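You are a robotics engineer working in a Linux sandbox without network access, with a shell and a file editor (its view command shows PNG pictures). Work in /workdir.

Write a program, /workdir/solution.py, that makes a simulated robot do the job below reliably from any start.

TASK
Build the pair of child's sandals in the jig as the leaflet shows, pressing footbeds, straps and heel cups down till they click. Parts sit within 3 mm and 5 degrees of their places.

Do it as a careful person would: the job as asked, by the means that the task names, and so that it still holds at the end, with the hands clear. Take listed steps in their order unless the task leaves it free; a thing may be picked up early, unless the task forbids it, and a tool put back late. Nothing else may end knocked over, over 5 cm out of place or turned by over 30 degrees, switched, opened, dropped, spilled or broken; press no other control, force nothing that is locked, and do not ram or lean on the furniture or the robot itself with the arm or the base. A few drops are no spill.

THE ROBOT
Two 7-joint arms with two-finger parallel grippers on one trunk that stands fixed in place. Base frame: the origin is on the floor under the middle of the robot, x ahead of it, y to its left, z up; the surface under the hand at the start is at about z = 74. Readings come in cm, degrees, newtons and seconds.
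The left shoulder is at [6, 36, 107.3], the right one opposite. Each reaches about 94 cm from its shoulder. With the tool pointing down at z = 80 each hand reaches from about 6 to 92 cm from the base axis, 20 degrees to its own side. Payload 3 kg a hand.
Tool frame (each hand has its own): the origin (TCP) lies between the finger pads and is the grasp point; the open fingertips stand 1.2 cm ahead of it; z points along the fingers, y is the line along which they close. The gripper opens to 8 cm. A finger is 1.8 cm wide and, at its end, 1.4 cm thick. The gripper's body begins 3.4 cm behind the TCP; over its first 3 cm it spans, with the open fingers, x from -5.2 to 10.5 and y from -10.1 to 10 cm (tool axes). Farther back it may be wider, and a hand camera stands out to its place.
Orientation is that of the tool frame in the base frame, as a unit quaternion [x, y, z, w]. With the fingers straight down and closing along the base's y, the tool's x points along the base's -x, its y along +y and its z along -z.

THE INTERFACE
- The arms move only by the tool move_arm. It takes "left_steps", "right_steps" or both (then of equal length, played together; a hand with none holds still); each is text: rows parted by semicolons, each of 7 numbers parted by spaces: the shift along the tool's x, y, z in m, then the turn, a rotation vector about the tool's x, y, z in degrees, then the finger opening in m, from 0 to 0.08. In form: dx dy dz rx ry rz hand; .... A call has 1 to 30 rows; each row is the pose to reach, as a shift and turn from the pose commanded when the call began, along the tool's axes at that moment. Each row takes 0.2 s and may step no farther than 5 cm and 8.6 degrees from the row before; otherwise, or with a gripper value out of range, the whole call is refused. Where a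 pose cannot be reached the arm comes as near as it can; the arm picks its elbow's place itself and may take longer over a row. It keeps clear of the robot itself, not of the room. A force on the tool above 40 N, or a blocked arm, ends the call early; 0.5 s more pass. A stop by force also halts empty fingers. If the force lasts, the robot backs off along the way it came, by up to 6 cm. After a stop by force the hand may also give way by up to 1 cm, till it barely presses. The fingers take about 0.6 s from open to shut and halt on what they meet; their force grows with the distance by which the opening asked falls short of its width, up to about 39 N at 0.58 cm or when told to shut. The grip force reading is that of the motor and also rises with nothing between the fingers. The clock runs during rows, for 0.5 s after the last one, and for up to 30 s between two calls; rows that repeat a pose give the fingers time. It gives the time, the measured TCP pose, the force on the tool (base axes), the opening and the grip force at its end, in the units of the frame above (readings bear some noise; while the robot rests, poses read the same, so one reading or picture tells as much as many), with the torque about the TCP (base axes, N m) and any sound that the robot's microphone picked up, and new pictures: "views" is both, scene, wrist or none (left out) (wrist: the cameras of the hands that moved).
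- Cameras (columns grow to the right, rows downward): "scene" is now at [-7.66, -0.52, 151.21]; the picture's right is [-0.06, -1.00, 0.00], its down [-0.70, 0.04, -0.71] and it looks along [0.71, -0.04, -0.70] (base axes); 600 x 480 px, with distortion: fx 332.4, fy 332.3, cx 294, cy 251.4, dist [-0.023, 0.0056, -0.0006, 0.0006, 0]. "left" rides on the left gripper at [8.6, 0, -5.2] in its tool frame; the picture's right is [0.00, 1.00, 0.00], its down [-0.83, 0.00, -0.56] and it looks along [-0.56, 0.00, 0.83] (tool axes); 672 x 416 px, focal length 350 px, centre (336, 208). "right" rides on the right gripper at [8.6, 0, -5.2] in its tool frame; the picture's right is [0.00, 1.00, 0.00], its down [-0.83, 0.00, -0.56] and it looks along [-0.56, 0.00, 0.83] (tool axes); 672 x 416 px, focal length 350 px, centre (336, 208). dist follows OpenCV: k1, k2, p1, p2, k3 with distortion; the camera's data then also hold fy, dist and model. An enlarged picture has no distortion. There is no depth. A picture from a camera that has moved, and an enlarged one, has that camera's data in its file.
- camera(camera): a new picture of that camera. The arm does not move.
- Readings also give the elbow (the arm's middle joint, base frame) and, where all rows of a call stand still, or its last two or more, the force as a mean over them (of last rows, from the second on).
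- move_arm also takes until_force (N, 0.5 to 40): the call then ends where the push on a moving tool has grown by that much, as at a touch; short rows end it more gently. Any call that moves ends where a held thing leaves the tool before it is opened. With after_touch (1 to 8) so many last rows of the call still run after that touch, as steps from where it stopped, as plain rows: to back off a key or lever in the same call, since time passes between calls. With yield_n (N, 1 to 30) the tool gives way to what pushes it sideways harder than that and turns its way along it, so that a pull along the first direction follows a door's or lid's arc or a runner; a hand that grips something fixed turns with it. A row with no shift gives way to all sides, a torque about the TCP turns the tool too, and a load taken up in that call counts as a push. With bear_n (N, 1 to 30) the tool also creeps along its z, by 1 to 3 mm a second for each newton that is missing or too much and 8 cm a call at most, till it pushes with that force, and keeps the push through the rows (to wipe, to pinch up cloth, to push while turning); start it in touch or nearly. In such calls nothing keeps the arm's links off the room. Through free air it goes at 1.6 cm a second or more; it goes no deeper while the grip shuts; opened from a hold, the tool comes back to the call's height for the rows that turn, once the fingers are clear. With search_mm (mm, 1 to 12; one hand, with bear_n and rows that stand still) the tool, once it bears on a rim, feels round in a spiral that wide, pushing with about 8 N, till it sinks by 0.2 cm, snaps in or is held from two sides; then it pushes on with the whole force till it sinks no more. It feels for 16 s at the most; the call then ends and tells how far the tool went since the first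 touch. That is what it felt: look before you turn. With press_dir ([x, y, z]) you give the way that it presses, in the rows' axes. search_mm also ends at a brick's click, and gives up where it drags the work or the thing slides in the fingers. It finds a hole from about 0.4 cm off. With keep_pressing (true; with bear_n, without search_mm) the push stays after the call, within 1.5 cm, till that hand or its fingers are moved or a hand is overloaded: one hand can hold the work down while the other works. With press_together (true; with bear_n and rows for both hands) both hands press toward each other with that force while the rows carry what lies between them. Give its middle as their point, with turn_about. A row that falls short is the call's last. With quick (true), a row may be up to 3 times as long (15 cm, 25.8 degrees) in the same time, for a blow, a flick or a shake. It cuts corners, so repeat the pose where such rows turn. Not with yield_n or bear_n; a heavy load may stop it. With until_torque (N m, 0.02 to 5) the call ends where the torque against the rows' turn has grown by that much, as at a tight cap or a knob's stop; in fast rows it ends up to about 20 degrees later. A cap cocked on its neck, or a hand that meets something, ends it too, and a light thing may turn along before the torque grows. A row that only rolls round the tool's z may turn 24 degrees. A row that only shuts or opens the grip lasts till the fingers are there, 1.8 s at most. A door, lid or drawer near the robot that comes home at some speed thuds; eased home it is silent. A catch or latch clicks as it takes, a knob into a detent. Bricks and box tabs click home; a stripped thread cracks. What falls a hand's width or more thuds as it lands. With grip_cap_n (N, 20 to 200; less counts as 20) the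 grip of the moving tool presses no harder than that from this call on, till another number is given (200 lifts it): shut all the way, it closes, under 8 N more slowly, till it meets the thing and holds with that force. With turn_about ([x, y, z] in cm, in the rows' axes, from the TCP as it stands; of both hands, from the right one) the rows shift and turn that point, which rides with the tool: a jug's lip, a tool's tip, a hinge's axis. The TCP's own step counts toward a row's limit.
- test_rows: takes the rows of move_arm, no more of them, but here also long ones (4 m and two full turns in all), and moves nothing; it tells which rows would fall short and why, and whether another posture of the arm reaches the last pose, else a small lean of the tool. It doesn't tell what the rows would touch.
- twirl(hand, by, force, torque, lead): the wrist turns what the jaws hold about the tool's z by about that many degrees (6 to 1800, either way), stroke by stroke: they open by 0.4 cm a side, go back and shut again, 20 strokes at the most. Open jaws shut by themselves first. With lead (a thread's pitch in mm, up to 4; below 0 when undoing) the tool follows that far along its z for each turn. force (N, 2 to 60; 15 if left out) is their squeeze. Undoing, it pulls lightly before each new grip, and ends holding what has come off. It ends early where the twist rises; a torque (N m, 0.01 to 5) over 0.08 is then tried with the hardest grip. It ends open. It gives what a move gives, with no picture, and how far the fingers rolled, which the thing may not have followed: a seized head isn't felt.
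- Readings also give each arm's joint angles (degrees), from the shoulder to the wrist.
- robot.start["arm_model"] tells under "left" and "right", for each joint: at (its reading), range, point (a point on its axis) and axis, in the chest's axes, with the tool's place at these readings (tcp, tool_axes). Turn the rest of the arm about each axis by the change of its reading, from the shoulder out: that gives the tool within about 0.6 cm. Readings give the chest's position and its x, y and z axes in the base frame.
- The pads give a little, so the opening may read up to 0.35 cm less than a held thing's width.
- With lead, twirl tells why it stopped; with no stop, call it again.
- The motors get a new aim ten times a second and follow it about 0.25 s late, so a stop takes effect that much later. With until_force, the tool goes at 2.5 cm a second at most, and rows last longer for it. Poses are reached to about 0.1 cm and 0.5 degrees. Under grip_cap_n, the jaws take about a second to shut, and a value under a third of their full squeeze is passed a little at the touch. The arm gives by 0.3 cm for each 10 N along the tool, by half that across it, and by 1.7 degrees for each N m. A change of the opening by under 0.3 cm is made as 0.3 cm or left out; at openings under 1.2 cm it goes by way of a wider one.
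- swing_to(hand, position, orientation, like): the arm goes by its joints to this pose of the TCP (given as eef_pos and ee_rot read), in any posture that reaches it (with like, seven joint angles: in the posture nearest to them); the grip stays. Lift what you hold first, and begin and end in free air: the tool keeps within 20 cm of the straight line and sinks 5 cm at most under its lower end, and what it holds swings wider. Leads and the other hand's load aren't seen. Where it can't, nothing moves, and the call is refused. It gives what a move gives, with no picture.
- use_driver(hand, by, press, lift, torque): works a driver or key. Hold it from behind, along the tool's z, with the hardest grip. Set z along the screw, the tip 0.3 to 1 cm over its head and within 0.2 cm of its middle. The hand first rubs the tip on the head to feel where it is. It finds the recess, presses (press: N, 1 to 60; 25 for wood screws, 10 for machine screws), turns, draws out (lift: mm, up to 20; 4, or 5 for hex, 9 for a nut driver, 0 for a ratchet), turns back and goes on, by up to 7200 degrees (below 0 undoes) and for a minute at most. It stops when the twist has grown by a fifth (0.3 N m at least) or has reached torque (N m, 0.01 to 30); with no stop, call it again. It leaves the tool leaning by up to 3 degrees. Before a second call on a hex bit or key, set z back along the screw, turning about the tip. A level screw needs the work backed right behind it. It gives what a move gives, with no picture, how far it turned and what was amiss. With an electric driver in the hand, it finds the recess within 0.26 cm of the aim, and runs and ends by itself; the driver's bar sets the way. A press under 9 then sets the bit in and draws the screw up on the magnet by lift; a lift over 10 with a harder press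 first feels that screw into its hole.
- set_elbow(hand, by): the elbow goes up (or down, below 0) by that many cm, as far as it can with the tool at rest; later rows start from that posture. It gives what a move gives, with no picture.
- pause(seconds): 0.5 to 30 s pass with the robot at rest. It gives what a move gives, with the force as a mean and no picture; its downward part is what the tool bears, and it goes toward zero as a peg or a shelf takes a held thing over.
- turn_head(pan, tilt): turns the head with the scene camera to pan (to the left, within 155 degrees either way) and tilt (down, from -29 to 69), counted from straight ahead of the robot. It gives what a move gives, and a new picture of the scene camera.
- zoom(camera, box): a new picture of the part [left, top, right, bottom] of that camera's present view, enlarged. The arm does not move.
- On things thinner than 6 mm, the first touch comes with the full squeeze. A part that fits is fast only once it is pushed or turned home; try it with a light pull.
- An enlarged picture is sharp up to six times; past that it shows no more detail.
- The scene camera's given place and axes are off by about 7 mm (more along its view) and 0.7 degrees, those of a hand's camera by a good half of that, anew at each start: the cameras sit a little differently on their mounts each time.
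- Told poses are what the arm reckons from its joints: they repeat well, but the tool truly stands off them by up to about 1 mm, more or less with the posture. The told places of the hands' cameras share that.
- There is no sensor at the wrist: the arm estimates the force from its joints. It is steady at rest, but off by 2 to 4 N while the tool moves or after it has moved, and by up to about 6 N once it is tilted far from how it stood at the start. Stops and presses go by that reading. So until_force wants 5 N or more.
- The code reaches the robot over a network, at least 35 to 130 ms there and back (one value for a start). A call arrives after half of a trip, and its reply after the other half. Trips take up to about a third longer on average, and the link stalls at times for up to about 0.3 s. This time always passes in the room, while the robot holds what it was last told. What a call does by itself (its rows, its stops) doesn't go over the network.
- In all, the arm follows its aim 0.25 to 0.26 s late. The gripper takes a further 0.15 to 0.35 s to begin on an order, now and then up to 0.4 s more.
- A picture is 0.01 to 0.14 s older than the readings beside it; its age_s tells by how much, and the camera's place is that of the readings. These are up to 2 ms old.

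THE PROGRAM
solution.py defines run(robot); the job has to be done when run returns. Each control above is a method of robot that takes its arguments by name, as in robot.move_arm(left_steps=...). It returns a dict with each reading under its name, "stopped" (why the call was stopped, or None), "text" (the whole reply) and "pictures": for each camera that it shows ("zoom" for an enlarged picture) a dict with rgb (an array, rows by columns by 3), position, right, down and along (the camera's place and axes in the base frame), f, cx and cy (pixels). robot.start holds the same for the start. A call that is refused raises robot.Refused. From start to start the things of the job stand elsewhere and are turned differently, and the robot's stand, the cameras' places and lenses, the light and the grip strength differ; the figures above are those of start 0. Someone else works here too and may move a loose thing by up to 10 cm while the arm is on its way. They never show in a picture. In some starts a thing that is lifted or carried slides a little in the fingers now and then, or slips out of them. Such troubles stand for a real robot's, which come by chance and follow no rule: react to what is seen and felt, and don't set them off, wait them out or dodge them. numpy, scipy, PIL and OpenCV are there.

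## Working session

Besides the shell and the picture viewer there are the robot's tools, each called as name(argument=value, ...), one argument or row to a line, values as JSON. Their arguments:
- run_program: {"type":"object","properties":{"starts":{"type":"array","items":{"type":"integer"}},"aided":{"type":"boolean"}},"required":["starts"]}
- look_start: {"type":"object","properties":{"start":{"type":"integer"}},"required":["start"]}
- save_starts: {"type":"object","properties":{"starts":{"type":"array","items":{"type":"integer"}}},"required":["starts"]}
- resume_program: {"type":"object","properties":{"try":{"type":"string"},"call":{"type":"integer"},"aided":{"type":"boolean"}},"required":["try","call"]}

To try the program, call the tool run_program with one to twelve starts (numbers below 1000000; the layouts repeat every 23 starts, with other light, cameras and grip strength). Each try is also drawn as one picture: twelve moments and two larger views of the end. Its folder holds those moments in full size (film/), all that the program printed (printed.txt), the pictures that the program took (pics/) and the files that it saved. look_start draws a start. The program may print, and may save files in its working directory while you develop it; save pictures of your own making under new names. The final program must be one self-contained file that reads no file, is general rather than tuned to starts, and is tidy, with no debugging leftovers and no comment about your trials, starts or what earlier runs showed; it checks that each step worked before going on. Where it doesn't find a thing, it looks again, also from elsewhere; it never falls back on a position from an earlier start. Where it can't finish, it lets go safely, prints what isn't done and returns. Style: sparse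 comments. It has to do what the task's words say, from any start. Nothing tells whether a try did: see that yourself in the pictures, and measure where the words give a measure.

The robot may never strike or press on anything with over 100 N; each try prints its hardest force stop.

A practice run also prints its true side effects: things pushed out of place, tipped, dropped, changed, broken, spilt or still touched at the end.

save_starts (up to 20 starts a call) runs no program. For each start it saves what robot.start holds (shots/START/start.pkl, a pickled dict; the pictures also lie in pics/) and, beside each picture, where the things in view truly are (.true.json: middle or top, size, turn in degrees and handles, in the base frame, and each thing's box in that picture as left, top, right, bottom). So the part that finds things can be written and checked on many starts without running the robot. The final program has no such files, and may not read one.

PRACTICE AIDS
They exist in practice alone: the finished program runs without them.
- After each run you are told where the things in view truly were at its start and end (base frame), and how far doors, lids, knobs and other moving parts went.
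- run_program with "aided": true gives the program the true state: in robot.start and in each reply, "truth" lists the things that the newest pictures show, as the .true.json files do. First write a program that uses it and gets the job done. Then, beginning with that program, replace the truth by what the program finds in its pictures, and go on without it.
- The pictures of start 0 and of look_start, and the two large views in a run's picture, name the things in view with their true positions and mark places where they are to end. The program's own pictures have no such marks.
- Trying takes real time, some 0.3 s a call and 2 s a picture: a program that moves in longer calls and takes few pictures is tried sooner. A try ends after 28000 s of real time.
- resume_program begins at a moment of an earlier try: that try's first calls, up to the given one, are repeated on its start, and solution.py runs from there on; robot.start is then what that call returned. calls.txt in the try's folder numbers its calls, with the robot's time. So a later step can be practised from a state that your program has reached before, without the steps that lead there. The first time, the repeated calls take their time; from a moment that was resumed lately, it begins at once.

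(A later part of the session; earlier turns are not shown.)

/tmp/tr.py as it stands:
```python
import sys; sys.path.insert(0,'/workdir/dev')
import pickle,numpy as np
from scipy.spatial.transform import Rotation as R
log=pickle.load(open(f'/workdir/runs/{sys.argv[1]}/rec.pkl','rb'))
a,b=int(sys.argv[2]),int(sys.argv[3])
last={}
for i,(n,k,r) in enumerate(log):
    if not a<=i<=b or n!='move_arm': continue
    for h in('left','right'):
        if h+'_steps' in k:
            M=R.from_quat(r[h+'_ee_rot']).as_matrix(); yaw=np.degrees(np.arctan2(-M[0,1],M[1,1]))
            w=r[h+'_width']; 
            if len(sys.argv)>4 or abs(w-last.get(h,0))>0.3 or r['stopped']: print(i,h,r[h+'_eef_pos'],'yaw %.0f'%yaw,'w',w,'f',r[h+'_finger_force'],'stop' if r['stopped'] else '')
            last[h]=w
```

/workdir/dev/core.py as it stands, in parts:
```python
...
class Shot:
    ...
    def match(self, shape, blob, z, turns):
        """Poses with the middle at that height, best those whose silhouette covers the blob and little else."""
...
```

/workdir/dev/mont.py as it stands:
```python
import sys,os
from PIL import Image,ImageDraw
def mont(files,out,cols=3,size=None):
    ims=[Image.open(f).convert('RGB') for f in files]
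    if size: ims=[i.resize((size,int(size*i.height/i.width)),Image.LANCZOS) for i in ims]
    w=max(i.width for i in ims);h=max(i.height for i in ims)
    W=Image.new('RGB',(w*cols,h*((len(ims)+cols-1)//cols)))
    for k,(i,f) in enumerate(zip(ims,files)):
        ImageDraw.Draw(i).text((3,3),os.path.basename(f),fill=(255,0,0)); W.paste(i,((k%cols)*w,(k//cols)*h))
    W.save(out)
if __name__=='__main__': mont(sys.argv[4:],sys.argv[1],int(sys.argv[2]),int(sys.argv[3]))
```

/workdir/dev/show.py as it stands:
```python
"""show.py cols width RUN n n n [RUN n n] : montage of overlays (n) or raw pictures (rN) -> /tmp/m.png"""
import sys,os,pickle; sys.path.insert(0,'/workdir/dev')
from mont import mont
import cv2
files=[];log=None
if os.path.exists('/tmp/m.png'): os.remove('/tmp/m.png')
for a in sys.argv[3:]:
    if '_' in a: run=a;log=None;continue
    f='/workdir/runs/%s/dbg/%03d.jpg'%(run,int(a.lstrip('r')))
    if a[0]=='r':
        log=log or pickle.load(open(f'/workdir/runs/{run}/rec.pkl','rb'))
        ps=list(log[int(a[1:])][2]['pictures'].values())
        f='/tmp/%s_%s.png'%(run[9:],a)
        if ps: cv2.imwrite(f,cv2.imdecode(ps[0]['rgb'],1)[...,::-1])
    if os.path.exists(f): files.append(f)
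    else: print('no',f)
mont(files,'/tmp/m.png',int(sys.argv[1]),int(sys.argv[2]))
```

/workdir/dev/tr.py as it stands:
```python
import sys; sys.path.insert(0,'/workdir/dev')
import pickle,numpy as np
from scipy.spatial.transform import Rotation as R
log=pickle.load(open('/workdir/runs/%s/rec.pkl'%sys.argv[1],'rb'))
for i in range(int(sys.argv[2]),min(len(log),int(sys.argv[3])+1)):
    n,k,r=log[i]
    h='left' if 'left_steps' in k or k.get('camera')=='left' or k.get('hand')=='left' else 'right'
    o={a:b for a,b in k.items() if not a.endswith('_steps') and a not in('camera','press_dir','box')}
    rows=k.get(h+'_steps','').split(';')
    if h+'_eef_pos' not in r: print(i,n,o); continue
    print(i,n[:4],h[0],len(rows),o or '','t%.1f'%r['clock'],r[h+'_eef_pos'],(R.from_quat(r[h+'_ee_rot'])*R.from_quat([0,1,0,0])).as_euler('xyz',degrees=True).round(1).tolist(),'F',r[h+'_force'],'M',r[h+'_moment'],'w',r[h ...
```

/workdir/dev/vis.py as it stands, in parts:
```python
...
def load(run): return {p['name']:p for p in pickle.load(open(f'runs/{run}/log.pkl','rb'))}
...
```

```bash
cd /workdir && grep -n -A32 "PLAN left footbed" runs/020_start14/log.txt | cut -c1-190 | head -50; python3 dev/tr.py 020_start14 170 196 | cut -c1-230
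```

```text
67:PLAN left footbed 1 3.69 True right [-4.5, 1.45, 0.0, 180.0] 6.87 139
68-pick left footbed right [69.53, -23.69, 73.99, 0.03, -0.03, 15.82] 0.97
69-  gripped [0.02, 0.05, 0.04, -0.01, -0.17, 1.01] 0.98 4.76 -0.02
70-  grip 1 [-0.02, 0.03, 0.01, 0.03, 0.19, -0.09] 0.91 21.8 4.72 0.0 153
71-  base left outsole [-0.04, 0.13, 0.01, 0.01, 0.0, 0.3] 0.97
72-  grip 1 [-0.01, -0.05, -0.03, -0.04, 0.05, -0.11] 0.97 24.97 5.48 0.0 157
73-     [160] stopped in row 15 (right hand): force
74-  in [0.1, 0.03, 0.14, -0.09, -0.28, 0.17] [-1.5, -2.0, -1.6]
75-     [162] stopped in row 12 (right hand): force
76-  pressed 18 [0.11, 0.05, 0.09] [-1.5, -1.7, -0.6]
77-     [163] stopped in row 15 (right hand): force
78-  pressed 27 [0.19, 0.05, -0.09] [-0.7, -1.3, 1.1]
79-     [164] stops so far: 1, the hardest at 41 N | stopped in row 16 (right hand): the force on the tool passed its limit at 41 N (the readings are from after the stop); the commanded pose
80-  pressed 34 [0.21, 0.07, -0.12] [-3.3, -1.7, 1.7]
81-     [165] stops so far: 1, the hardest at 41 N
82-     [166] stops so far: 1, the hardest at 41 N
83-sits left footbed 1 [0.17, 0.07, 0.11, 0.03, -0.02, -0.6] 0.94
84-     [168] stops so far: 1, the hardest at 41 N
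85-     [169] stops so far: 1, the hardest at 41 N
86-     [170] stops so far: 1, the hardest at 41 N
87-     [171] stops so far: 1, the hardest at 41 N | stopped in row 11 (right hand): force
88-PRESS left footbed [-0.01, 0.0, -0.16, -0.11, 0.23, -0.2]
89-     [172] stops so far: 1, the hardest at 41 N | stopped in row 11 (right hand): force
90-  pressed 18 [0.03, 0.05, 0.16] [-1.1, -1.1, 0.7]
91-     [173] heard: snap | stops so far: 1, the hardest at 41 N | stopped in row 14 (right hand): force
92-  pressed 27 [0.05, 0.0, 0.04] [0.5, -1.1, 1.9]
93-     [174] stops so far: 1, the hardest at 41 N
94-PLAN right footbed -1 0.66 True right [-1.5, 1.45, 0.0, 180.0] 7.23 174
95-     [175] stops so far: 1, the hardest at 41 N
96-     [177] stops so far: 1, the hardest at 41 N
97-pick right footbed right [63.15, -35.16, 73.97, 0.01, -0.02, 8.63] 0.96
98-     [179] stops so far: 1, the hardest at 41 N
99-     [180] stops so far: 1, the hardest at 41 N
170 move r 2  t284.4 [74.6, -3.43, 79.15] [0.1, 0.2, -2.7] F [-0.6, 0.5, 0.1] M [-0.07, 0.01, 0.16] w 0.0 12.5  
171 move r 16 {'until_force': 8} t287.2 [74.65, -3.41, 78.34] [0.1, 0.2, -2.7] F [-1.7, 0.1, -0.3] M [-0.01, -0.08, 0.16] w 0.0 13.0  stopped in row 11 (right hand): the force on the tool change
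172 move r 24 {'until_force': 18} t289.9 [74.67, -3.36, 78.34] [-0.3, 0.1, -3.0] F [-1.1, -1.1, 0.7] M [0.2, -0.12, 0.1] w 0.0 13.1  stopped in row 11 (right hand): the force on the tool change
173 move r 24 {'until_force': 27} t293.3 [74.69, -3.41, 78.22] [0.0, -0.1, -3.1] F [0.5, -1.1, 1.9] M [0.11, -0.04, 0.04] w 0.0 13.1 snap stopped in row 14 (right hand): the force on the tool change
174 move r 8  t295.5 [74.63, -3.48, 86.14] [-0.1, -0.1, -3.1] F [-2.3, -0.2, -1.7] M [0.03, -0.14, -0.07] w 0.0 12.6  
175 move r 12  t298.6 [61.7, -35.45, 85.32] [0.1, -0.2, 8.6] F [-1.9, -2.5, -0.6] M [0.28, -0.11, 0.16] w 8.0 0.1  
176 camera {}
177 move r 4  t300.4 [61.72, -35.48, 78.36] [0.2, 0.1, 8.7] F [-1.2, -1.3, -0.7] M [0.12, -0.16, 0.12] w 7.2 0.0  
178 camera {}
179 move r 2  t301.6 [61.62, -35.48, 77.86] [0.2, -0.0, 8.7] F [-1.6, -1.7, -1.7] M [0.15, -0.1, 0.2] w 7.2 0.0  
180 move r 8 {'until_force': 7} t303.8 [61.69, -35.49, 75.39] [0.2, -0.0, 8.7] F [-1.0, -1.4, -0.3] M [-0.02, -0.06, 0.17] w 7.2 0.0  
181 move r 3 {'grip_cap_n': 20} t306.4 [61.7, -35.48, 75.4] [-0.1, 0.1, 8.6] F [-1.2, -0.8, -0.6] M [0.0, -0.12, 0.02] w 5.08 17.2  
182 zoom {}
183 move r 4  t308.0 [61.64, -35.47, 77.94] [-0.1, 0.2, 8.6] F [-2.2, -1.9, -0.7] M [0.17, -0.16, 0.02] w 5.08 17.4  
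184 move r 12  t311.1 [72.6, -20.57, 81.9] [-0.3, 0.3, -1.6] F [-0.7, -1.4, -1.4] M [0.14, -0.12, 0.05] w 5.08 17.2  
185 move r 2  t312.1 [72.58, -20.58, 81.87] [-0.3, 0.3, -1.6] F [-0.8, -1.4, -1.3] M [0.14, -0.13, 0.06] w 5.08 17.1  
186 zoom {}
187 move r 7  t314.9 [72.74, -14.08, 79.17] [0.1, 0.3, -1.7] F [-0.8, -4.6, -2.2] M [0.35, 0.02, 0.07] w 5.86 21.5  
188 move r 2  t315.9 [72.74, -14.08, 79.19] [0.1, 0.3, -1.7] F [-0.9, -4.6, -2.2] M [0.35, -0.01, 0.09] w 5.88 22.8  
189 zoom {}
190 move l 21  t320.5 [59.82, 38.84, 95.91] [-2.9, -43.1, -52.4] F [0.3, 0.3, -0.5] M [-0.03, 0.16, -0.1] w 7.96 0.0  stopped in row 19 (left hand): the arm was blocked; the comm
191 move r 3  t321.6 [72.74, -14.12, 81.16] [0.1, 0.3, -1.7] F [-1.2, -2.1, -1.4] M [0.13, -0.11, -0.05] w 5.88 22.4  
192 move r 10  t324.3 [62.53, -26.06, 78.93] [-0.0, 0.3, -1.7] F [-1.0, -0.9, -1.7] M [0.01, 0.07, 0.14] w 5.88 22.2  
193 zoom {}
194 move r 30 {'until_force': 5} t329.9 [62.52, -26.03, 75.35] [0.1, 0.2, -1.7] F [-1.7, -2.2, -1.5] M [0.26, -0.13, 0.22] w 5.9 23.1  stopped in row 24 (right hand): the force on the tool change
195 move r 3 {'grip_cap_n': 20} t331.6 [62.52, -26.03, 75.35] [0.1, 0.2, -1.7] F [-1.3, -2.0, -2.0] M [0.25, -0.08, 0.24] w 7.5 0.1  
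196 move r 8  t333.9 [62.5, -26.01, 83.32] [0.1, 0.1, -1.7] F [1.1, -1.6, -1.4] M [0.15, 0.05, 0.02] w 7.5 0.1  
```

```bash
cd /workdir && python3 dev/tr.py 020_start11 157 171 | cut -c1-200; python3 - <<'E'
import pickle
log=pickle.load(open('/workdir/runs/020_start14/rec.pkl','rb'))
for i in (188,190,191):
    r=log[i][2]; print(i,r['left_joint angles'],r['left_elbow'],r['stopped'])
import glob,numpy as np
for d in sorted(glob.glob('/workdir/runs/020_*')):
    log=pickle.load(open(d+'/rec.pkl','rb'))
    for h in 'left','right':
        e=np.array([l[2][h+'_elbow'] for l in log if isinstance(l[2],dict) and h+'_elbow' in l[2]])
        j=np.array([l[2][h+'_joint angles'] for l in log if isinstance(l[2],dict) and h+'_elbow' in l[2]])
        print(d[-12:],h,e.min(0).round(),e.max(0).round(),j.min(0).round(),j.max(0).round())
print(log[0][2]['arm_model']['left']['range'])
E
python3 dev/show.py 3 640 020_start11 160 170 r170 210 020_start14 189 167; grep -h sidelong runs/020*/log.txt | sort | uniq -c
```

```text
157 move r 7  t258.9 [72.54, -1.87, 79.25] [0.0, 0.0, 179.0] F [0.2, -1.0, 2.0] M [0.3, -0.1, 0.05] w 5.55 23.5  
158 move r 2  t259.8 [72.45, -1.84, 79.24] [0.0, 0.0, 179.0] F [1.0, -0.3, 2.2] M [0.26, 0.04, 0.12] w 5.59 21.4  
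159 move r 2  t260.8 [72.45, -1.84, 79.23] [0.0, 0.0, 179.0] F [0.9, -0.2, 2.5] M [0.24, 0.03, 0.09] w 5.59 22.0  
160 camera {}
161 move r 2  t261.8 [72.39, -1.89, 78.85] [0.1, 1.8, 179.0] F [0.8, -0.3, 2.6] M [0.03, 0.06, -0.06] w 5.59 22.0  
162 move r 2  t262.7 [72.49, -1.85, 78.53] [0.1, 1.8, 179.0] F [0.6, -0.2, 2.1] M [0.2, -0.02, 0.13] w 5.59 21.9  
163 move r 18 {'until_force': 8} t266.2 [72.54, -1.85, 77.27] [-0.0, 2.1, 178.9] F [0.0, -0.7, 2.0] M [0.26, -0.12, 0.13] w 5.6 22.0  stopped in row 14 (right hand): the force on the tool change
164 move r 3 {'grip_cap_n': 200} t267.4 [72.53, -1.93, 77.27] [-0.0, 2.1, 178.9] F [0.7, 0.3, 3.0] M [0.13, -0.13, 0.13] w 5.58 35.4  
165 move r 24 {'until_force': 18} t270.3 [72.52, -1.89, 77.26] [-0.1, 2.2, 179.0] F [0.9, 0.1, 2.3] M [0.05, 0.02, 0.0] w 5.58 35.4  stopped in row 12 (right hand): the force on the tool change
166 move r 24 {'until_force': 27} t273.6 [72.62, -1.88, 77.14] [-0.1, 1.9, 178.7] F [-0.1, -1.0, 4.2] M [0.07, -0.13, -0.02] w 5.59 36.0 snap stopped in row 14 (right hand): the force on the tool chan
167 move r 2  t274.5 [72.51, -1.96, 77.14] [-0.0, 1.7, 178.9] F [1.3, -0.7, 2.7] M [0.14, 0.03, -0.07] w 5.59 35.6  
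168 move r 3 {'grip_cap_n': 20} t275.9 [72.51, -2.01, 77.06] [0.1, 1.7, 178.9] F [1.1, -0.1, -0.3] M [0.23, -0.16, 0.02] w 6.19 0.1  
169 move r 7  t277.9 [72.48, -1.98, 85.04] [0.6, 1.7, 178.9] F [1.3, -0.9, 0.1] M [0.12, -0.01, -0.13] w 6.19 0.0  
170 zoom {}
171 set_ r 1 {'hand': 'right', 'by': 20} t279.2 [72.47, -1.96, 85.01] [0.4, 1.5, 179.0] F [2.3, -0.5, 0.2] M [0.17, 0.05, -0.06] w 6.19 0.1  
188 [-1.5, 7.0, -1.7, 127.5, 0.4, 45.7, -3.3] [18.0, 36.6, 137.7] None
190 [-13.5, 5.1, 2.9, 134.7, 66.7, 43.1, -116.7] [16.78, 38.19, 137.99] stopped in row 19 (left hand): the arm was blocked; the commanded pose is now the measured one
191 [-13.5, 5.1, 2.9, 134.7, 66.6, 43.1, -116.6] [16.78, 38.19, 137.99] None
/020_start11 left [ 11.  16. 111.] [ 38.  39. 140.] [ -29.   -5.  -23.   57.  -53.   -5. -160.] [ 43.  68.  33. 139.  37.  68.  66.]
/020_start11 right [  3. -44. 103.] [ 38.  -4. 139.] [ -65.   -3.  -66.   61.  -84.   -3. -167.] [108.  91.  63. 148.  50.  71.  43.]
/020_start13 left [ 12.  16. 112.] [ 36.  37. 139.] [  -4.   -5.  -24.   59.  -55.    5. -130.] [ 40.  68.  33. 138.  69.  64.  48.]
/020_start13 right [ 16. -46. 110.] [ 38. -18. 138.] [ -70.    3.  -13.   61.  -60.   13. -160.] [ 30.  74.  69. 136.  58.  67.  45.]
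/020_start14 left [  2.   4. 102.] [ 38.  40. 139.] [ -15.   -4.  -65.   56.  -52.    6. -175.] [110.  93.  32. 135.  68.  65.  49.]
/020_start14 right [  9. -48. 111.] [ 38.  -9. 140.] [ -56.   -9.  -44.   58. -125.  -26. -161.] [ 70.  70.  54. 137.  68.  92. 106.]
/020_start15 left [ 16.  15. 108.] [ 38.  41. 138.] [ -30.    4.  -20.   53.  -48.    1. -160.] [ 45.  74.  29. 133.  60.  66.  44.]
/020_start15 right [  9. -43. 113.] [ 38. -21. 140.] [ -46.   -9.  -11.   63.  -56.   13. -160.] [ 28.  66.  45. 141.  90.  61.  45.]
/020_start16 left [ 16.  16. 111.] [ 37.  37. 138.] [  -4.    4.  -34.   57.  -54.    4. -130.] [ 41.  69.  32. 134.  72.  65.  48.]
/020_start16 right [ 16. -48. 112.] [ 38. -16. 138.] [ -74.    3.  -38.   69.  -59.   25. -163.] [ 44.  70.  73. 135.  73.  65.  46.]
s/020_start8 left [  8.   5. 112.] [ 37.  40. 140.] [ -17.  -11.  -64.   58.  -53.   -0. -162.] [ 90.  68.  39. 144. 114.  81.  50.]
s/020_start8 right [  5. -41. 105.] [ 38.  -3. 139.] [ -40.    2.  -70.   45.  -54.   -6. -171.] [105.  83.  41. 150.  54. 115.  55.]
[[-164.0, 164.0], [-99.0, 99.0], [-164.0, 164.0], [6.0, 174.0], [-164.0, 164.0], [-33.0, 179.0], [-209.0, 119.0]]
     14   sidelong [np.float64(0.0)] 34
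      1   sidelong [np.float64(0.0)] 36
      1   sidelong [np.float64(0.041666666666666664)] 34
      1   sidelong [np.float64(0.08333333333333333)] 34
      4   sidelong [np.float64(0.16666666666666666)] 34
      2   sidelong [np.float64(0.25), np.float64(0.02)] 34
      1   sidelong [np.float64(0.3333333333333333), np.float64(0.02)] 34
      2   sidelong [np.float64(0.375), np.float64(0.02)] 34
      6   sidelong [np.float64(0.4166666666666667), np.float64(0.02)] 34
      4   sidelong [np.float64(0.5), np.float64(0.02)] 34
      1   sidelong [np.float64(0.5182291666666666), np.float64(0.36114583333333333), np.float64(0.04)] 32
      1   sidelong [np.float64(0.5416666666666666), np.float64(0.02)] 34
      1   sidelong [np.float64(0.75), np.float64(0.18666666666666665)] 34
      1   sidelong [np.float64(1.0), np.float64(0.4366666666666667), np.float64(0.04)] 34
      1   sidelong [np.float64(1.0), np.float64(0.7283333333333334), np.float64(0.04)] 34
      1   sidelong [np.float64(1.0), np.float64(0.77), np.float64(0.04)] 34
      1   sidelong [np.float64(1.0), np.float64(0.8116666666666666), np.float64(0.04)] 34
      1   sidelong [np.float64(1.0), np.float64(1.02), np.float64(0.29), np.float64(1.06), np.float64(0.08)] 34
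      1   sidelong [np.float64(1.0), np.float64(1.02), np.float64(0.3108333333333333), np.float64(1.06), np.float64(0.08)] 34
```

View /tmp/m.png

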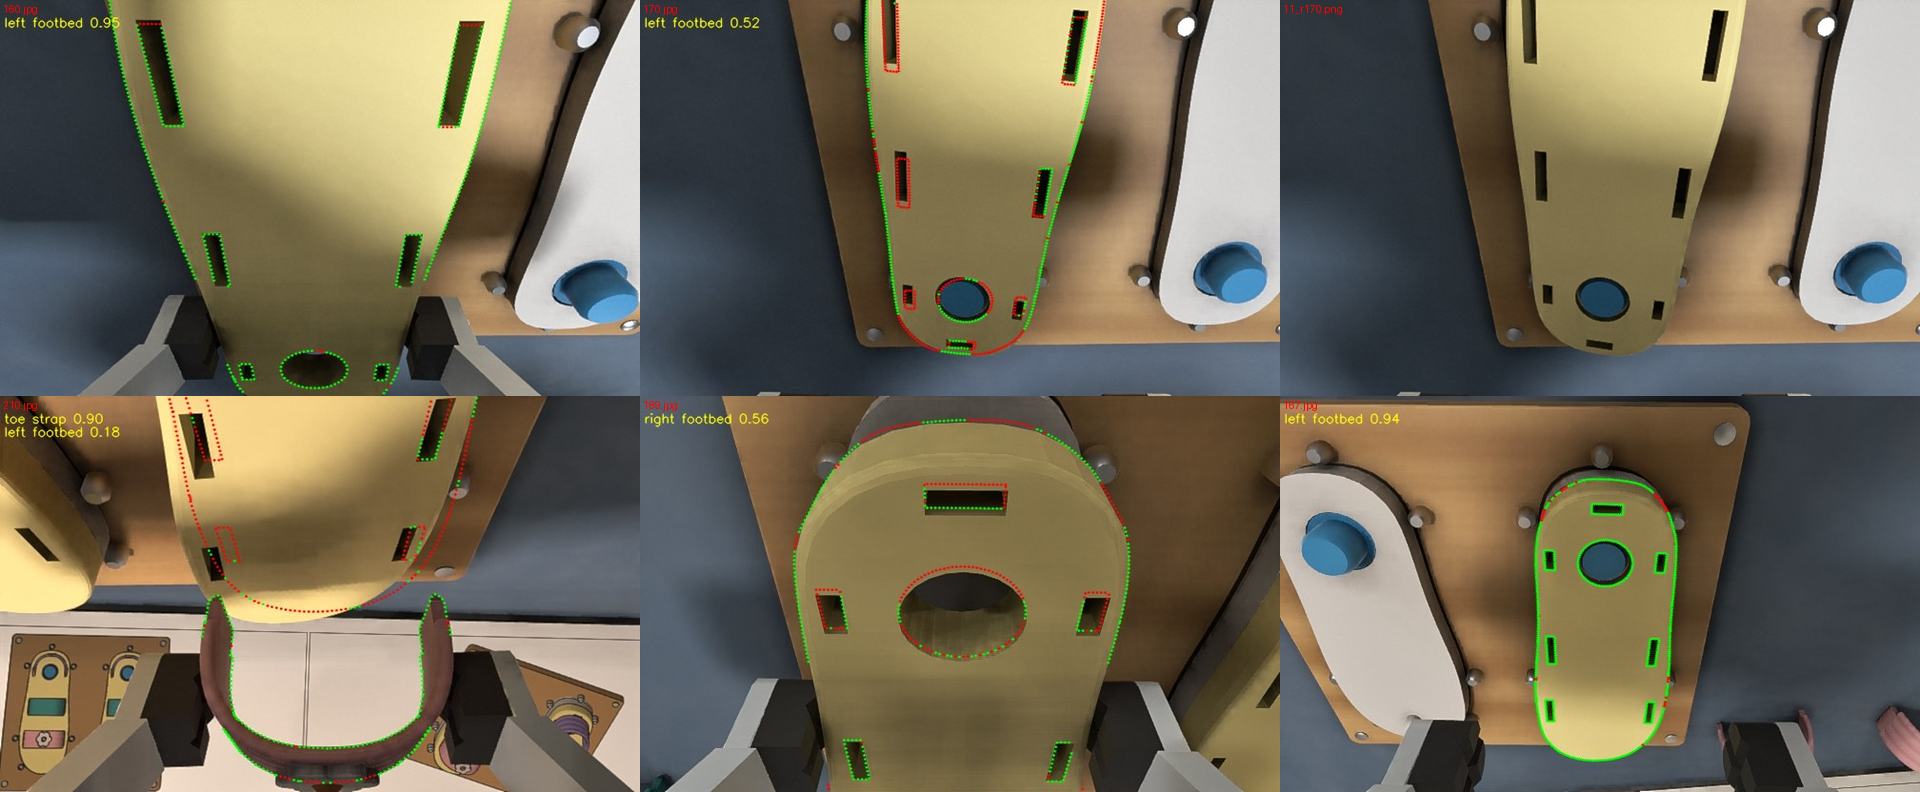

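```bash
cd /workdir && sed -n 164,171p runs/020_start11/calls.txt | cut -c1-150; python3 - <<'E'
import pickle
log=pickle.load(open('/workdir/runs/020_start11/rec.pkl','rb'))
calls=[(log[i][0],log[i][1]) for i in range(163,170)]
src='''
CALLS=%r
def show(r,tag):
    print(tag,r.get("right_eef_pos"),r.get("right_width"),r.get("right_force"),r.get("heard"),[(t["name"][:12],[round(v,2) for v in t["centre"]],round(t["yaw"],1)) for t in r["truth"] if "left-foot" in t["name"]])
def run(robot):
    for i,(c,a) in enumerate(CALLS):
        r=getattr(robot,c)(views="wrist",**a); show(r,163+i)
'''%calls
open('/workdir/solution.py','w').write(src)
for c in calls[-3:]: print(c)
E
```

```text
164 267.4 s move_arm
165 270.3 s move_arm
166 273.6 s move_arm
167 274.5 s move_arm
168 275.9 s move_arm
169 277.9 s move_arm
170 278.0 s zoom
171 279.2 s set_elbow
('move_arm', {'right_steps': '-0.00034 0.00093 -0.00001 0.00000 -0.00000 -0.00000 0.00000; -0.00034 0.00093 -0.00001 0.00000 -0.00000 -0.00000 0.00000'})
('move_arm', {'right_steps': '0.00000 0.00000 -0.00000 0.00000 -0.00000 -0.00000 0.06190; 0.00000 0.00000 -0.00000 0.00000 -0.00000 -0.00000 0.06190; 0.00000 0.00000 -0.00000 0.00000 -0.00000 -0.00000 0.06190', 'grip_cap_n': 20})
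('move_arm', {'right_steps': '-0.00025 0.00036 -0.01422 -0.22967 -0.22669 -0.11822 0.06190; -0.00002 0.00035 -0.02097 -0.22967 -0.22669 -0.11822 0.06190; 0.00053 0.00031 -0.03708 -0.22967 -0.22669 -0.11822 0.06190; 0.00118 0.00026 -0.05631 -0.22967 -0.22669 -0.11822 0.06190; 0.00173 0.00022 -0.07242 -0.22967 -0.22669 -0.11822 0.06190; 0.00196 0.00021 -0.07918 -0.22967 -0.22669 -0.11822 0.06190; 0.00196 0.00021 -0.07918 -0.22967 -0.22669 -0.11822 0.06190'})
```

resume_program(
  try="020_start11",
  call=162,
  aided=true,
)

```text
start 11: the program ran to its end; ended at 278 s after 7 calls; force stops 0; side effects: none; picture: runs/021_start11/film.png
truly, at the start (base frame, cm): white left-foot outsole middle [68.0, 22.3, 74.8], turned -85.0 degrees; blue heel pad middle [67.6, 31.9, 74.8], turned -98.0 degrees; white right-foot outsole middle [65.4, 13.5, 74.8], turned -91.0 degrees; blue heel pad middle [85.4, 31.0, 74.8], turned -107.0 degrees; yellow left-foot footbed middle [65.6, -22.1, 74.6], turned -110.0 degrees; pink toe strap middle [84.2, 24.4, 75.9], turned -110.0 degrees; teal instep strap middle [77.8, -27.6, 76.4], turned -115.0 degrees; purple heel cup middle [78.9, -35.4, 75.7], turned -102.0 degrees; yellow right-foot footbed middle [64.3, -35.6, 74.6], turned -80.0 degrees; pink toe strap middle [84.1, 13.5, 75.9], turned -125.0 degrees; teal instep strap middle [85.5, -35.7, 76.4], turned -59.0 degrees; purple heel cup middle [81.5, -42.9, 75.7], turned -117.0 degrees; door lever middle [39.9, 61.2, 102.1], turned to -0.0 degrees (shut 0.0, open 40.0)
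truly, at the end (base frame, cm): white left-foot outsole middle [76.1, -2.0, 75.6], turned -91.0 degrees; blue heel pad middle [70.9, -1.9, 76.2], turned -129.0 degrees; white right-foot outsole middle [76.1, -12.5, 75.6], turned -90.0 degrees; blue heel pad middle [70.9, -12.5, 76.2], turned -104.0 degrees; yellow left-foot footbed middle [76.1, -2.0, 76.4], turned -91.0 degrees; pink toe strap middle [84.2, 24.4, 75.9], turned -110.0 degrees; teal instep strap middle [77.8, -27.6, 76.4], turned -115.0 degrees; purple heel cup middle [78.9, -35.4, 75.7], turned -102.0 degrees; yellow right-foot footbed middle [64.3, -35.6, 74.6], turned -80.0 degrees; pink toe strap middle [84.1, 13.5, 75.9], turned -125.0 degrees; teal instep strap middle [85.5, -35.7, 76.4], turned -59.0 degrees; purple heel cup middle [81.5, -42.9, 75.7], turned -117.0 degrees; sandal leaflet middle [99.9, -4.1, 87.3], turned -95.0 degrees; door lever middle [39.9, 61.2, 102.1], turned to -0.0 degrees (shut 0.0, open 40.0)
truly, parts that move: door lever turns from 0 (shut) to 40 (open) degrees: -0 at the start, -0 to -0 on the way, -0 at the end
163 [72.54, -1.85, 77.28] 5.6 [0.0, -0.8, 2.1] None [('white left-f', [76.1, -1.9, 75.6], -91.0), ('yellow left-', [76.1, -1.9, 76.6], -91.0)]
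164 [72.54, -1.85, 77.27] 5.58 [0.0, -0.9, 3.1] None [('white left-f', [76.1, -1.9, 75.6], -91.0), ('yellow left-', [76.1, -1.9, 76.5], -91.0)]
165 [72.52, -1.88, 77.25] 5.58 [0.5, -0.3, 2.4] None [('white left-f', [76.2, -1.9, 75.6], -91.0), ('yellow left-', [76.1, -1.9, 76.5], -91.0)]
166 [72.63, -1.86, 77.13] 5.59 [-0.6, -0.8, 2.8] snap [('white left-f', [76.2, -1.9, 75.6], -91.0), ('yellow left-', [76.2, -1.9, 76.4], -91.0)]
167 [72.52, -1.97, 77.14] 5.59 [1.6, 0.9, 2.5] None [('white left-f', [76.1, -2.0, 75.6], -91.0), ('yellow left-', [76.1, -2.0, 76.4], -91.0)]
168 [72.51, -1.98, 77.07] 6.19 [0.5, -0.2, -1.3] None [('white left-f', [76.1, -2.0, 75.6], -91.0), ('yellow left-', [76.1, -2.0, 76.4], -91.0)]
169 [72.47, -1.99, 85.06] 6.19 [1.2, -0.1, -0.1] None [('white left-f', [76.1, -2.0, 75.6], -91.0), ('yellow left-', [76.1, -2.0, 76.4], -91.0)]
```

```bash
cd /workdir && grep -n -B14 -A3 "fell short 249" runs/020_start16/log.txt | cut -c1-170; python3 dev/tr.py 020_start16 246 250 | cut -c1-200; echo; awk '/RIGHTING 89.17/,/RIGHTING 179.58/' runs/020_start8/log.txt | cut -c1-170;  python3 - <<'E'
import glob,re,collections,numpy as np
S=collections.defaultdict(list); C=collections.defaultdict(collections.Counter)
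for f in sorted(glob.glob('/workdir/runs/0[12][0689]_*/log.txt')):
    snap=False;part=None;press=False
    for l in open(f):
        m=re.match(r'sits (.*?) (-?1) (\[.*\]) ([\d.]+)',l)
        if m: S[m[1].split()[-2 if 'strap' in m[1] else -1]].append(eval(m[3])+[float(m[4])])
        if l.startswith('PLAN'): part=' '.join(l.split()[1:3]).replace('left ','').replace('right ','');press=False
        if l.startswith('PRESS'): press=True
        if 'heard: snap' in l: snap=True
        elif snap and not l.startswith('     ['): C[part][('P' if press else '')+' '.join(l.split()[:2])[:10]]+=1; snap=False
for k,v in S.items():
    v=np.array(v); print(k,len(v),'q',np.sort(v[:,6])[:8],'xy',np.sort(np.hypot(v[:,0],v[:,1]))[-5:].round(2),'z',np.sort(v[:,2])[-5:],'yaw',np.sort(abs(v[:,5]))[-4:])
for k,v in C.items(): print(k,dict(v))
E
```

```text
106-     [225] stopped in row 12 (left hand): force
107-  in [0.06, -0.03, 0.14, 0.14, -0.12, -0.01] [0.4, 1.1, 2.2]
108-     [227] heard: snap | stopped in row 12 (left hand): force
109-  pressed 18 [0.03, -0.03, 0.01] [-1.1, 1.9, 3.6]
110-  centred [-0.0, 0.12, 0.01, -0.24, -0.02, 0.17] [3.5, -2.1, 2.9]
111-  base left footbed [-0.0, 0.1, -0.04, 0.0, 0.01, 0.29] 1.0
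112-sits toe strap 1 [-0.01, 0.01, 0.02, 0.64, 0.33, -0.08] 0.89
113-PLAN toe strap -1 0.77 True right [0.0, 2.3, 0.0, 180.0] 6.62 231
114-pick toe strap right [57.95, 12.06, 74.13, 0.07, -0.01, -2.65] 0.95
115-  gripped [0.12, 0.01, 0.03, 0.14, -0.1, -0.28] 1.0 3.78 -0.0
116-  grip 1 [-0.01, 0.01, -0.05, 0.02, -0.01, -0.06] 0.97 13.27 5.18 0.01 247
117-  base right footbed [0.03, 0.01, 0.0, 0.01, -0.06, 0.01] 1.0
118-  sidelong [np.float64(0.0)] 34
119-short [66.88, 0.78, 97.73, -179.77, 24.76, 122.41] [67.06, -0.19, 97.76, 180.0, 25.0, 122.14]
120:TROUBLE the left hand fell short 249
121-  grip 1 [0.02, -0.01, -0.0, 0.01, -0.02, -0.03] 0.99 13.18 5.18 0.0 255
122-     [257] stopped in row 11 (right hand): force
123-REVIEW []
246 move r 2  t398.0 [76.62, -15.28, 81.45] [0.2, 0.0, -3.2] F [-0.9, 0.6, -1.2] M [0.11, -0.05, 0.01] w 5.18 20.3  
247 zoom {}
248 move l 17  t402.1 [59.93, 38.91, 96.15] [0.3, -24.8, -57.9] F [-1.8, -0.6, 0.9] M [0.11, -0.23, -0.01] w 7.99 0.0  
249 move l 14  t405.3 [66.88, 0.78, 97.73] [-0.2, -24.8, -57.6] F [0.1, -0.3, 2.9] M [0.21, 0.07, -0.05] w 7.99 0.1  
250 move l 17  t409.3 [60.11, 39.06, 96.02] [-0.1, -0.3, -0.5] F [-0.9, 0.1, 1.2] M [-0.04, -0.14, -0.04] w 7.99 0.0  

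RIGHTING 89.17 5.0 False
pick heel cup right [72.81, -38.17, 74.73, 115.11, 89.51, 103.44] 1.0
  gripped [0.0, 0.01, -0.05, 0.12, 0.41, 0.35] 1.0 3.46 -0.02
  grip 1 [-0.0, -0.04, 0.01, -0.03, 0.02, 0.45] 0.99 12.54 3.21 0.02 425
     [427] stopped in row 11 (right hand): force
EXAMINED heel cup [57.02, 12.09, 75.68] 3 heel cup [57.98, 12.09, 73.98, 0.19, 0.27, 2.59] 0.99 439
PLAN heel cup -1 0.9 True right [-0.3, 2.7, 0.0, 180.0] 5.88 439
pick heel cup right [57.97, 12.05, 74.09, 0.06, 0.29, 2.68] 1.0
  gripped [0.17, 0.08, 0.03, 0.05, 0.12, -0.7] 1.0 3.41 -0.02
     [452] stopped in row 22 (right hand): the held thing left the tool; the commanded pose is now the measured one
TROUBLE the right hand was stopped: stopped in row 22 (right hand): the held thing left the tool; the commanded pose is now the measured one 452
REVIEW []
PLAN heel cup -1 0.89 True right [-0.3, 2.7, 0.0, 180.0] 5.88 465
pick heel cup right [58.38, -9.94, 74.04, -0.06, 0.1, -173.66] 0.62
  gripped [0.73, 0.01, 0.02, -0.23, -4.41, -0.71] 0.86 3.32 -0.06
  grip 1 [0.0, -0.02, 0.02, -0.16, -0.18, 0.26] 0.85 11.7 3.26 -0.0 479
  base right footbed [-0.04, 0.04, 0.04, -0.01, 0.06, 0.03] 0.84
  grip 1 [-0.01, 0.02, 0.01, -0.12, -0.2, 0.1] 0.76 10.5 3.26 -0.0 482
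  base right footbed [-0.01, 0.01, 0.03, -0.0, 0.05, 0.05] 0.86
     [485] stopped in row 6 (right hand): force
  in [-0.01, 0.01, 1.06, 0.19, 0.26, -0.16] [0.3, 0.8, -1.1]
     [486] the right tool went since the first touch: [-0.15, -0.01, -0.09]
  SEARCHED [-0.11, -0.02, 0.96, -0.05, -0.64, 0.31] [1.8, -7.0, 8.4]
TROUBLE the heel cup would not go in 486
short [70.42, -9.02, 81.32, -179.4, -5.05, -178.08] [70.68, -9.35, 81.82, -179.41, -4.37, -177.38]
  grip 1 [-0.02, -0.01, 0.01, -0.0, -0.33, -0.21] 0.64 11.09 4.46 -0.03 491
     [492] stopped in row 23 (right hand): force
REVIEW []
PLAN heel cup -1 1.02 True right [-0.3, 2.7, 0.0, -0.0] 5.88 495
pick heel cup right [58.66, -17.97, 74.02, 0.04, -0.09, 1.74] 0.34
TROUBLE the heel cup does not lie as it seemed to 500
EXAMINED heel cup [57.73, -18.03, 75.23] 3 heel cup [58.64, -17.92, 77.51, 179.93, 0.42, 2.82] 0.97 508
PLAN heel cup -1 44.51 False right [0.25, 1.57, -30.0, 0.0] 5.9 508
RIGHTING 179.58 90.0 False
outsole 35 q [0.7  0.92 0.93 0.93 0.93 0.94 0.95 0.95] xy [0.11 0.13 0.13 0.13 0.14] z [0.05 0.06 0.07 0.07 0.1 ] yaw [0.64 0.74 0.81 0.87]
pad 36 q [0.47 0.62 0.69 0.72 0.72 0.74 0.75 0.76] xy [0.07 0.08 0.09 0.09 0.1 ] z [0.04 0.04 0.04 0.05 0.06] yaw [0.83 1.02 1.15 1.65]
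footbed 54 q [0.52 0.53 0.55 0.56 0.58 0.63 0.64 0.64] xy [0.21 0.22 0.24 0.25 0.36] z [0.05 0.06 0.11 0.11 0.36] yaw [0.82 1.02 1.1  3.74]
toe 53 q [0.79 0.82 0.82 0.83 0.83 0.85 0.86 0.86] xy [0.07 0.08 0.08 0.14 0.23] z [0.1  0.1  0.1  0.15 0.18] yaw [0.31 0.34 0.37 0.39]
instep 50 q [0.72 0.76 0.77 0.79 0.8  0.81 0.81 0.83] xy [0.09 0.1  0.12 0.21 0.27] z [0.09 0.1  0.11 0.13 0.18] yaw [0.59 0.62 0.66 0.71]
cup 51 q [0.53 0.53 0.54 0.59 0.61 0.63 0.64 0.67] xy [0.14 0.15 0.21 0.22 0.35] z [0.1  0.1  0.11 0.12 0.12] yaw [1.49 1.8  2.23 2.32]
footbed {'pressed 18': 16, 'pressed 28': 5, 'pressed 36': 1, 'SEARCHED [': 1, 'pressed 34': 2, 'pressed 27': 8, 'Ppressed 27': 1}
toe strap {'pressed 18': 8, 'pressed 28': 7, 'pressed 27': 18}
instep strap {'pressed 18': 12, 'pressed 28': 7, 'pressed 27': 11}
heel cup {'pressed 28': 4, 'pressed 18': 20, 'SEARCHED [': 1, 'pressed 27': 5}
```

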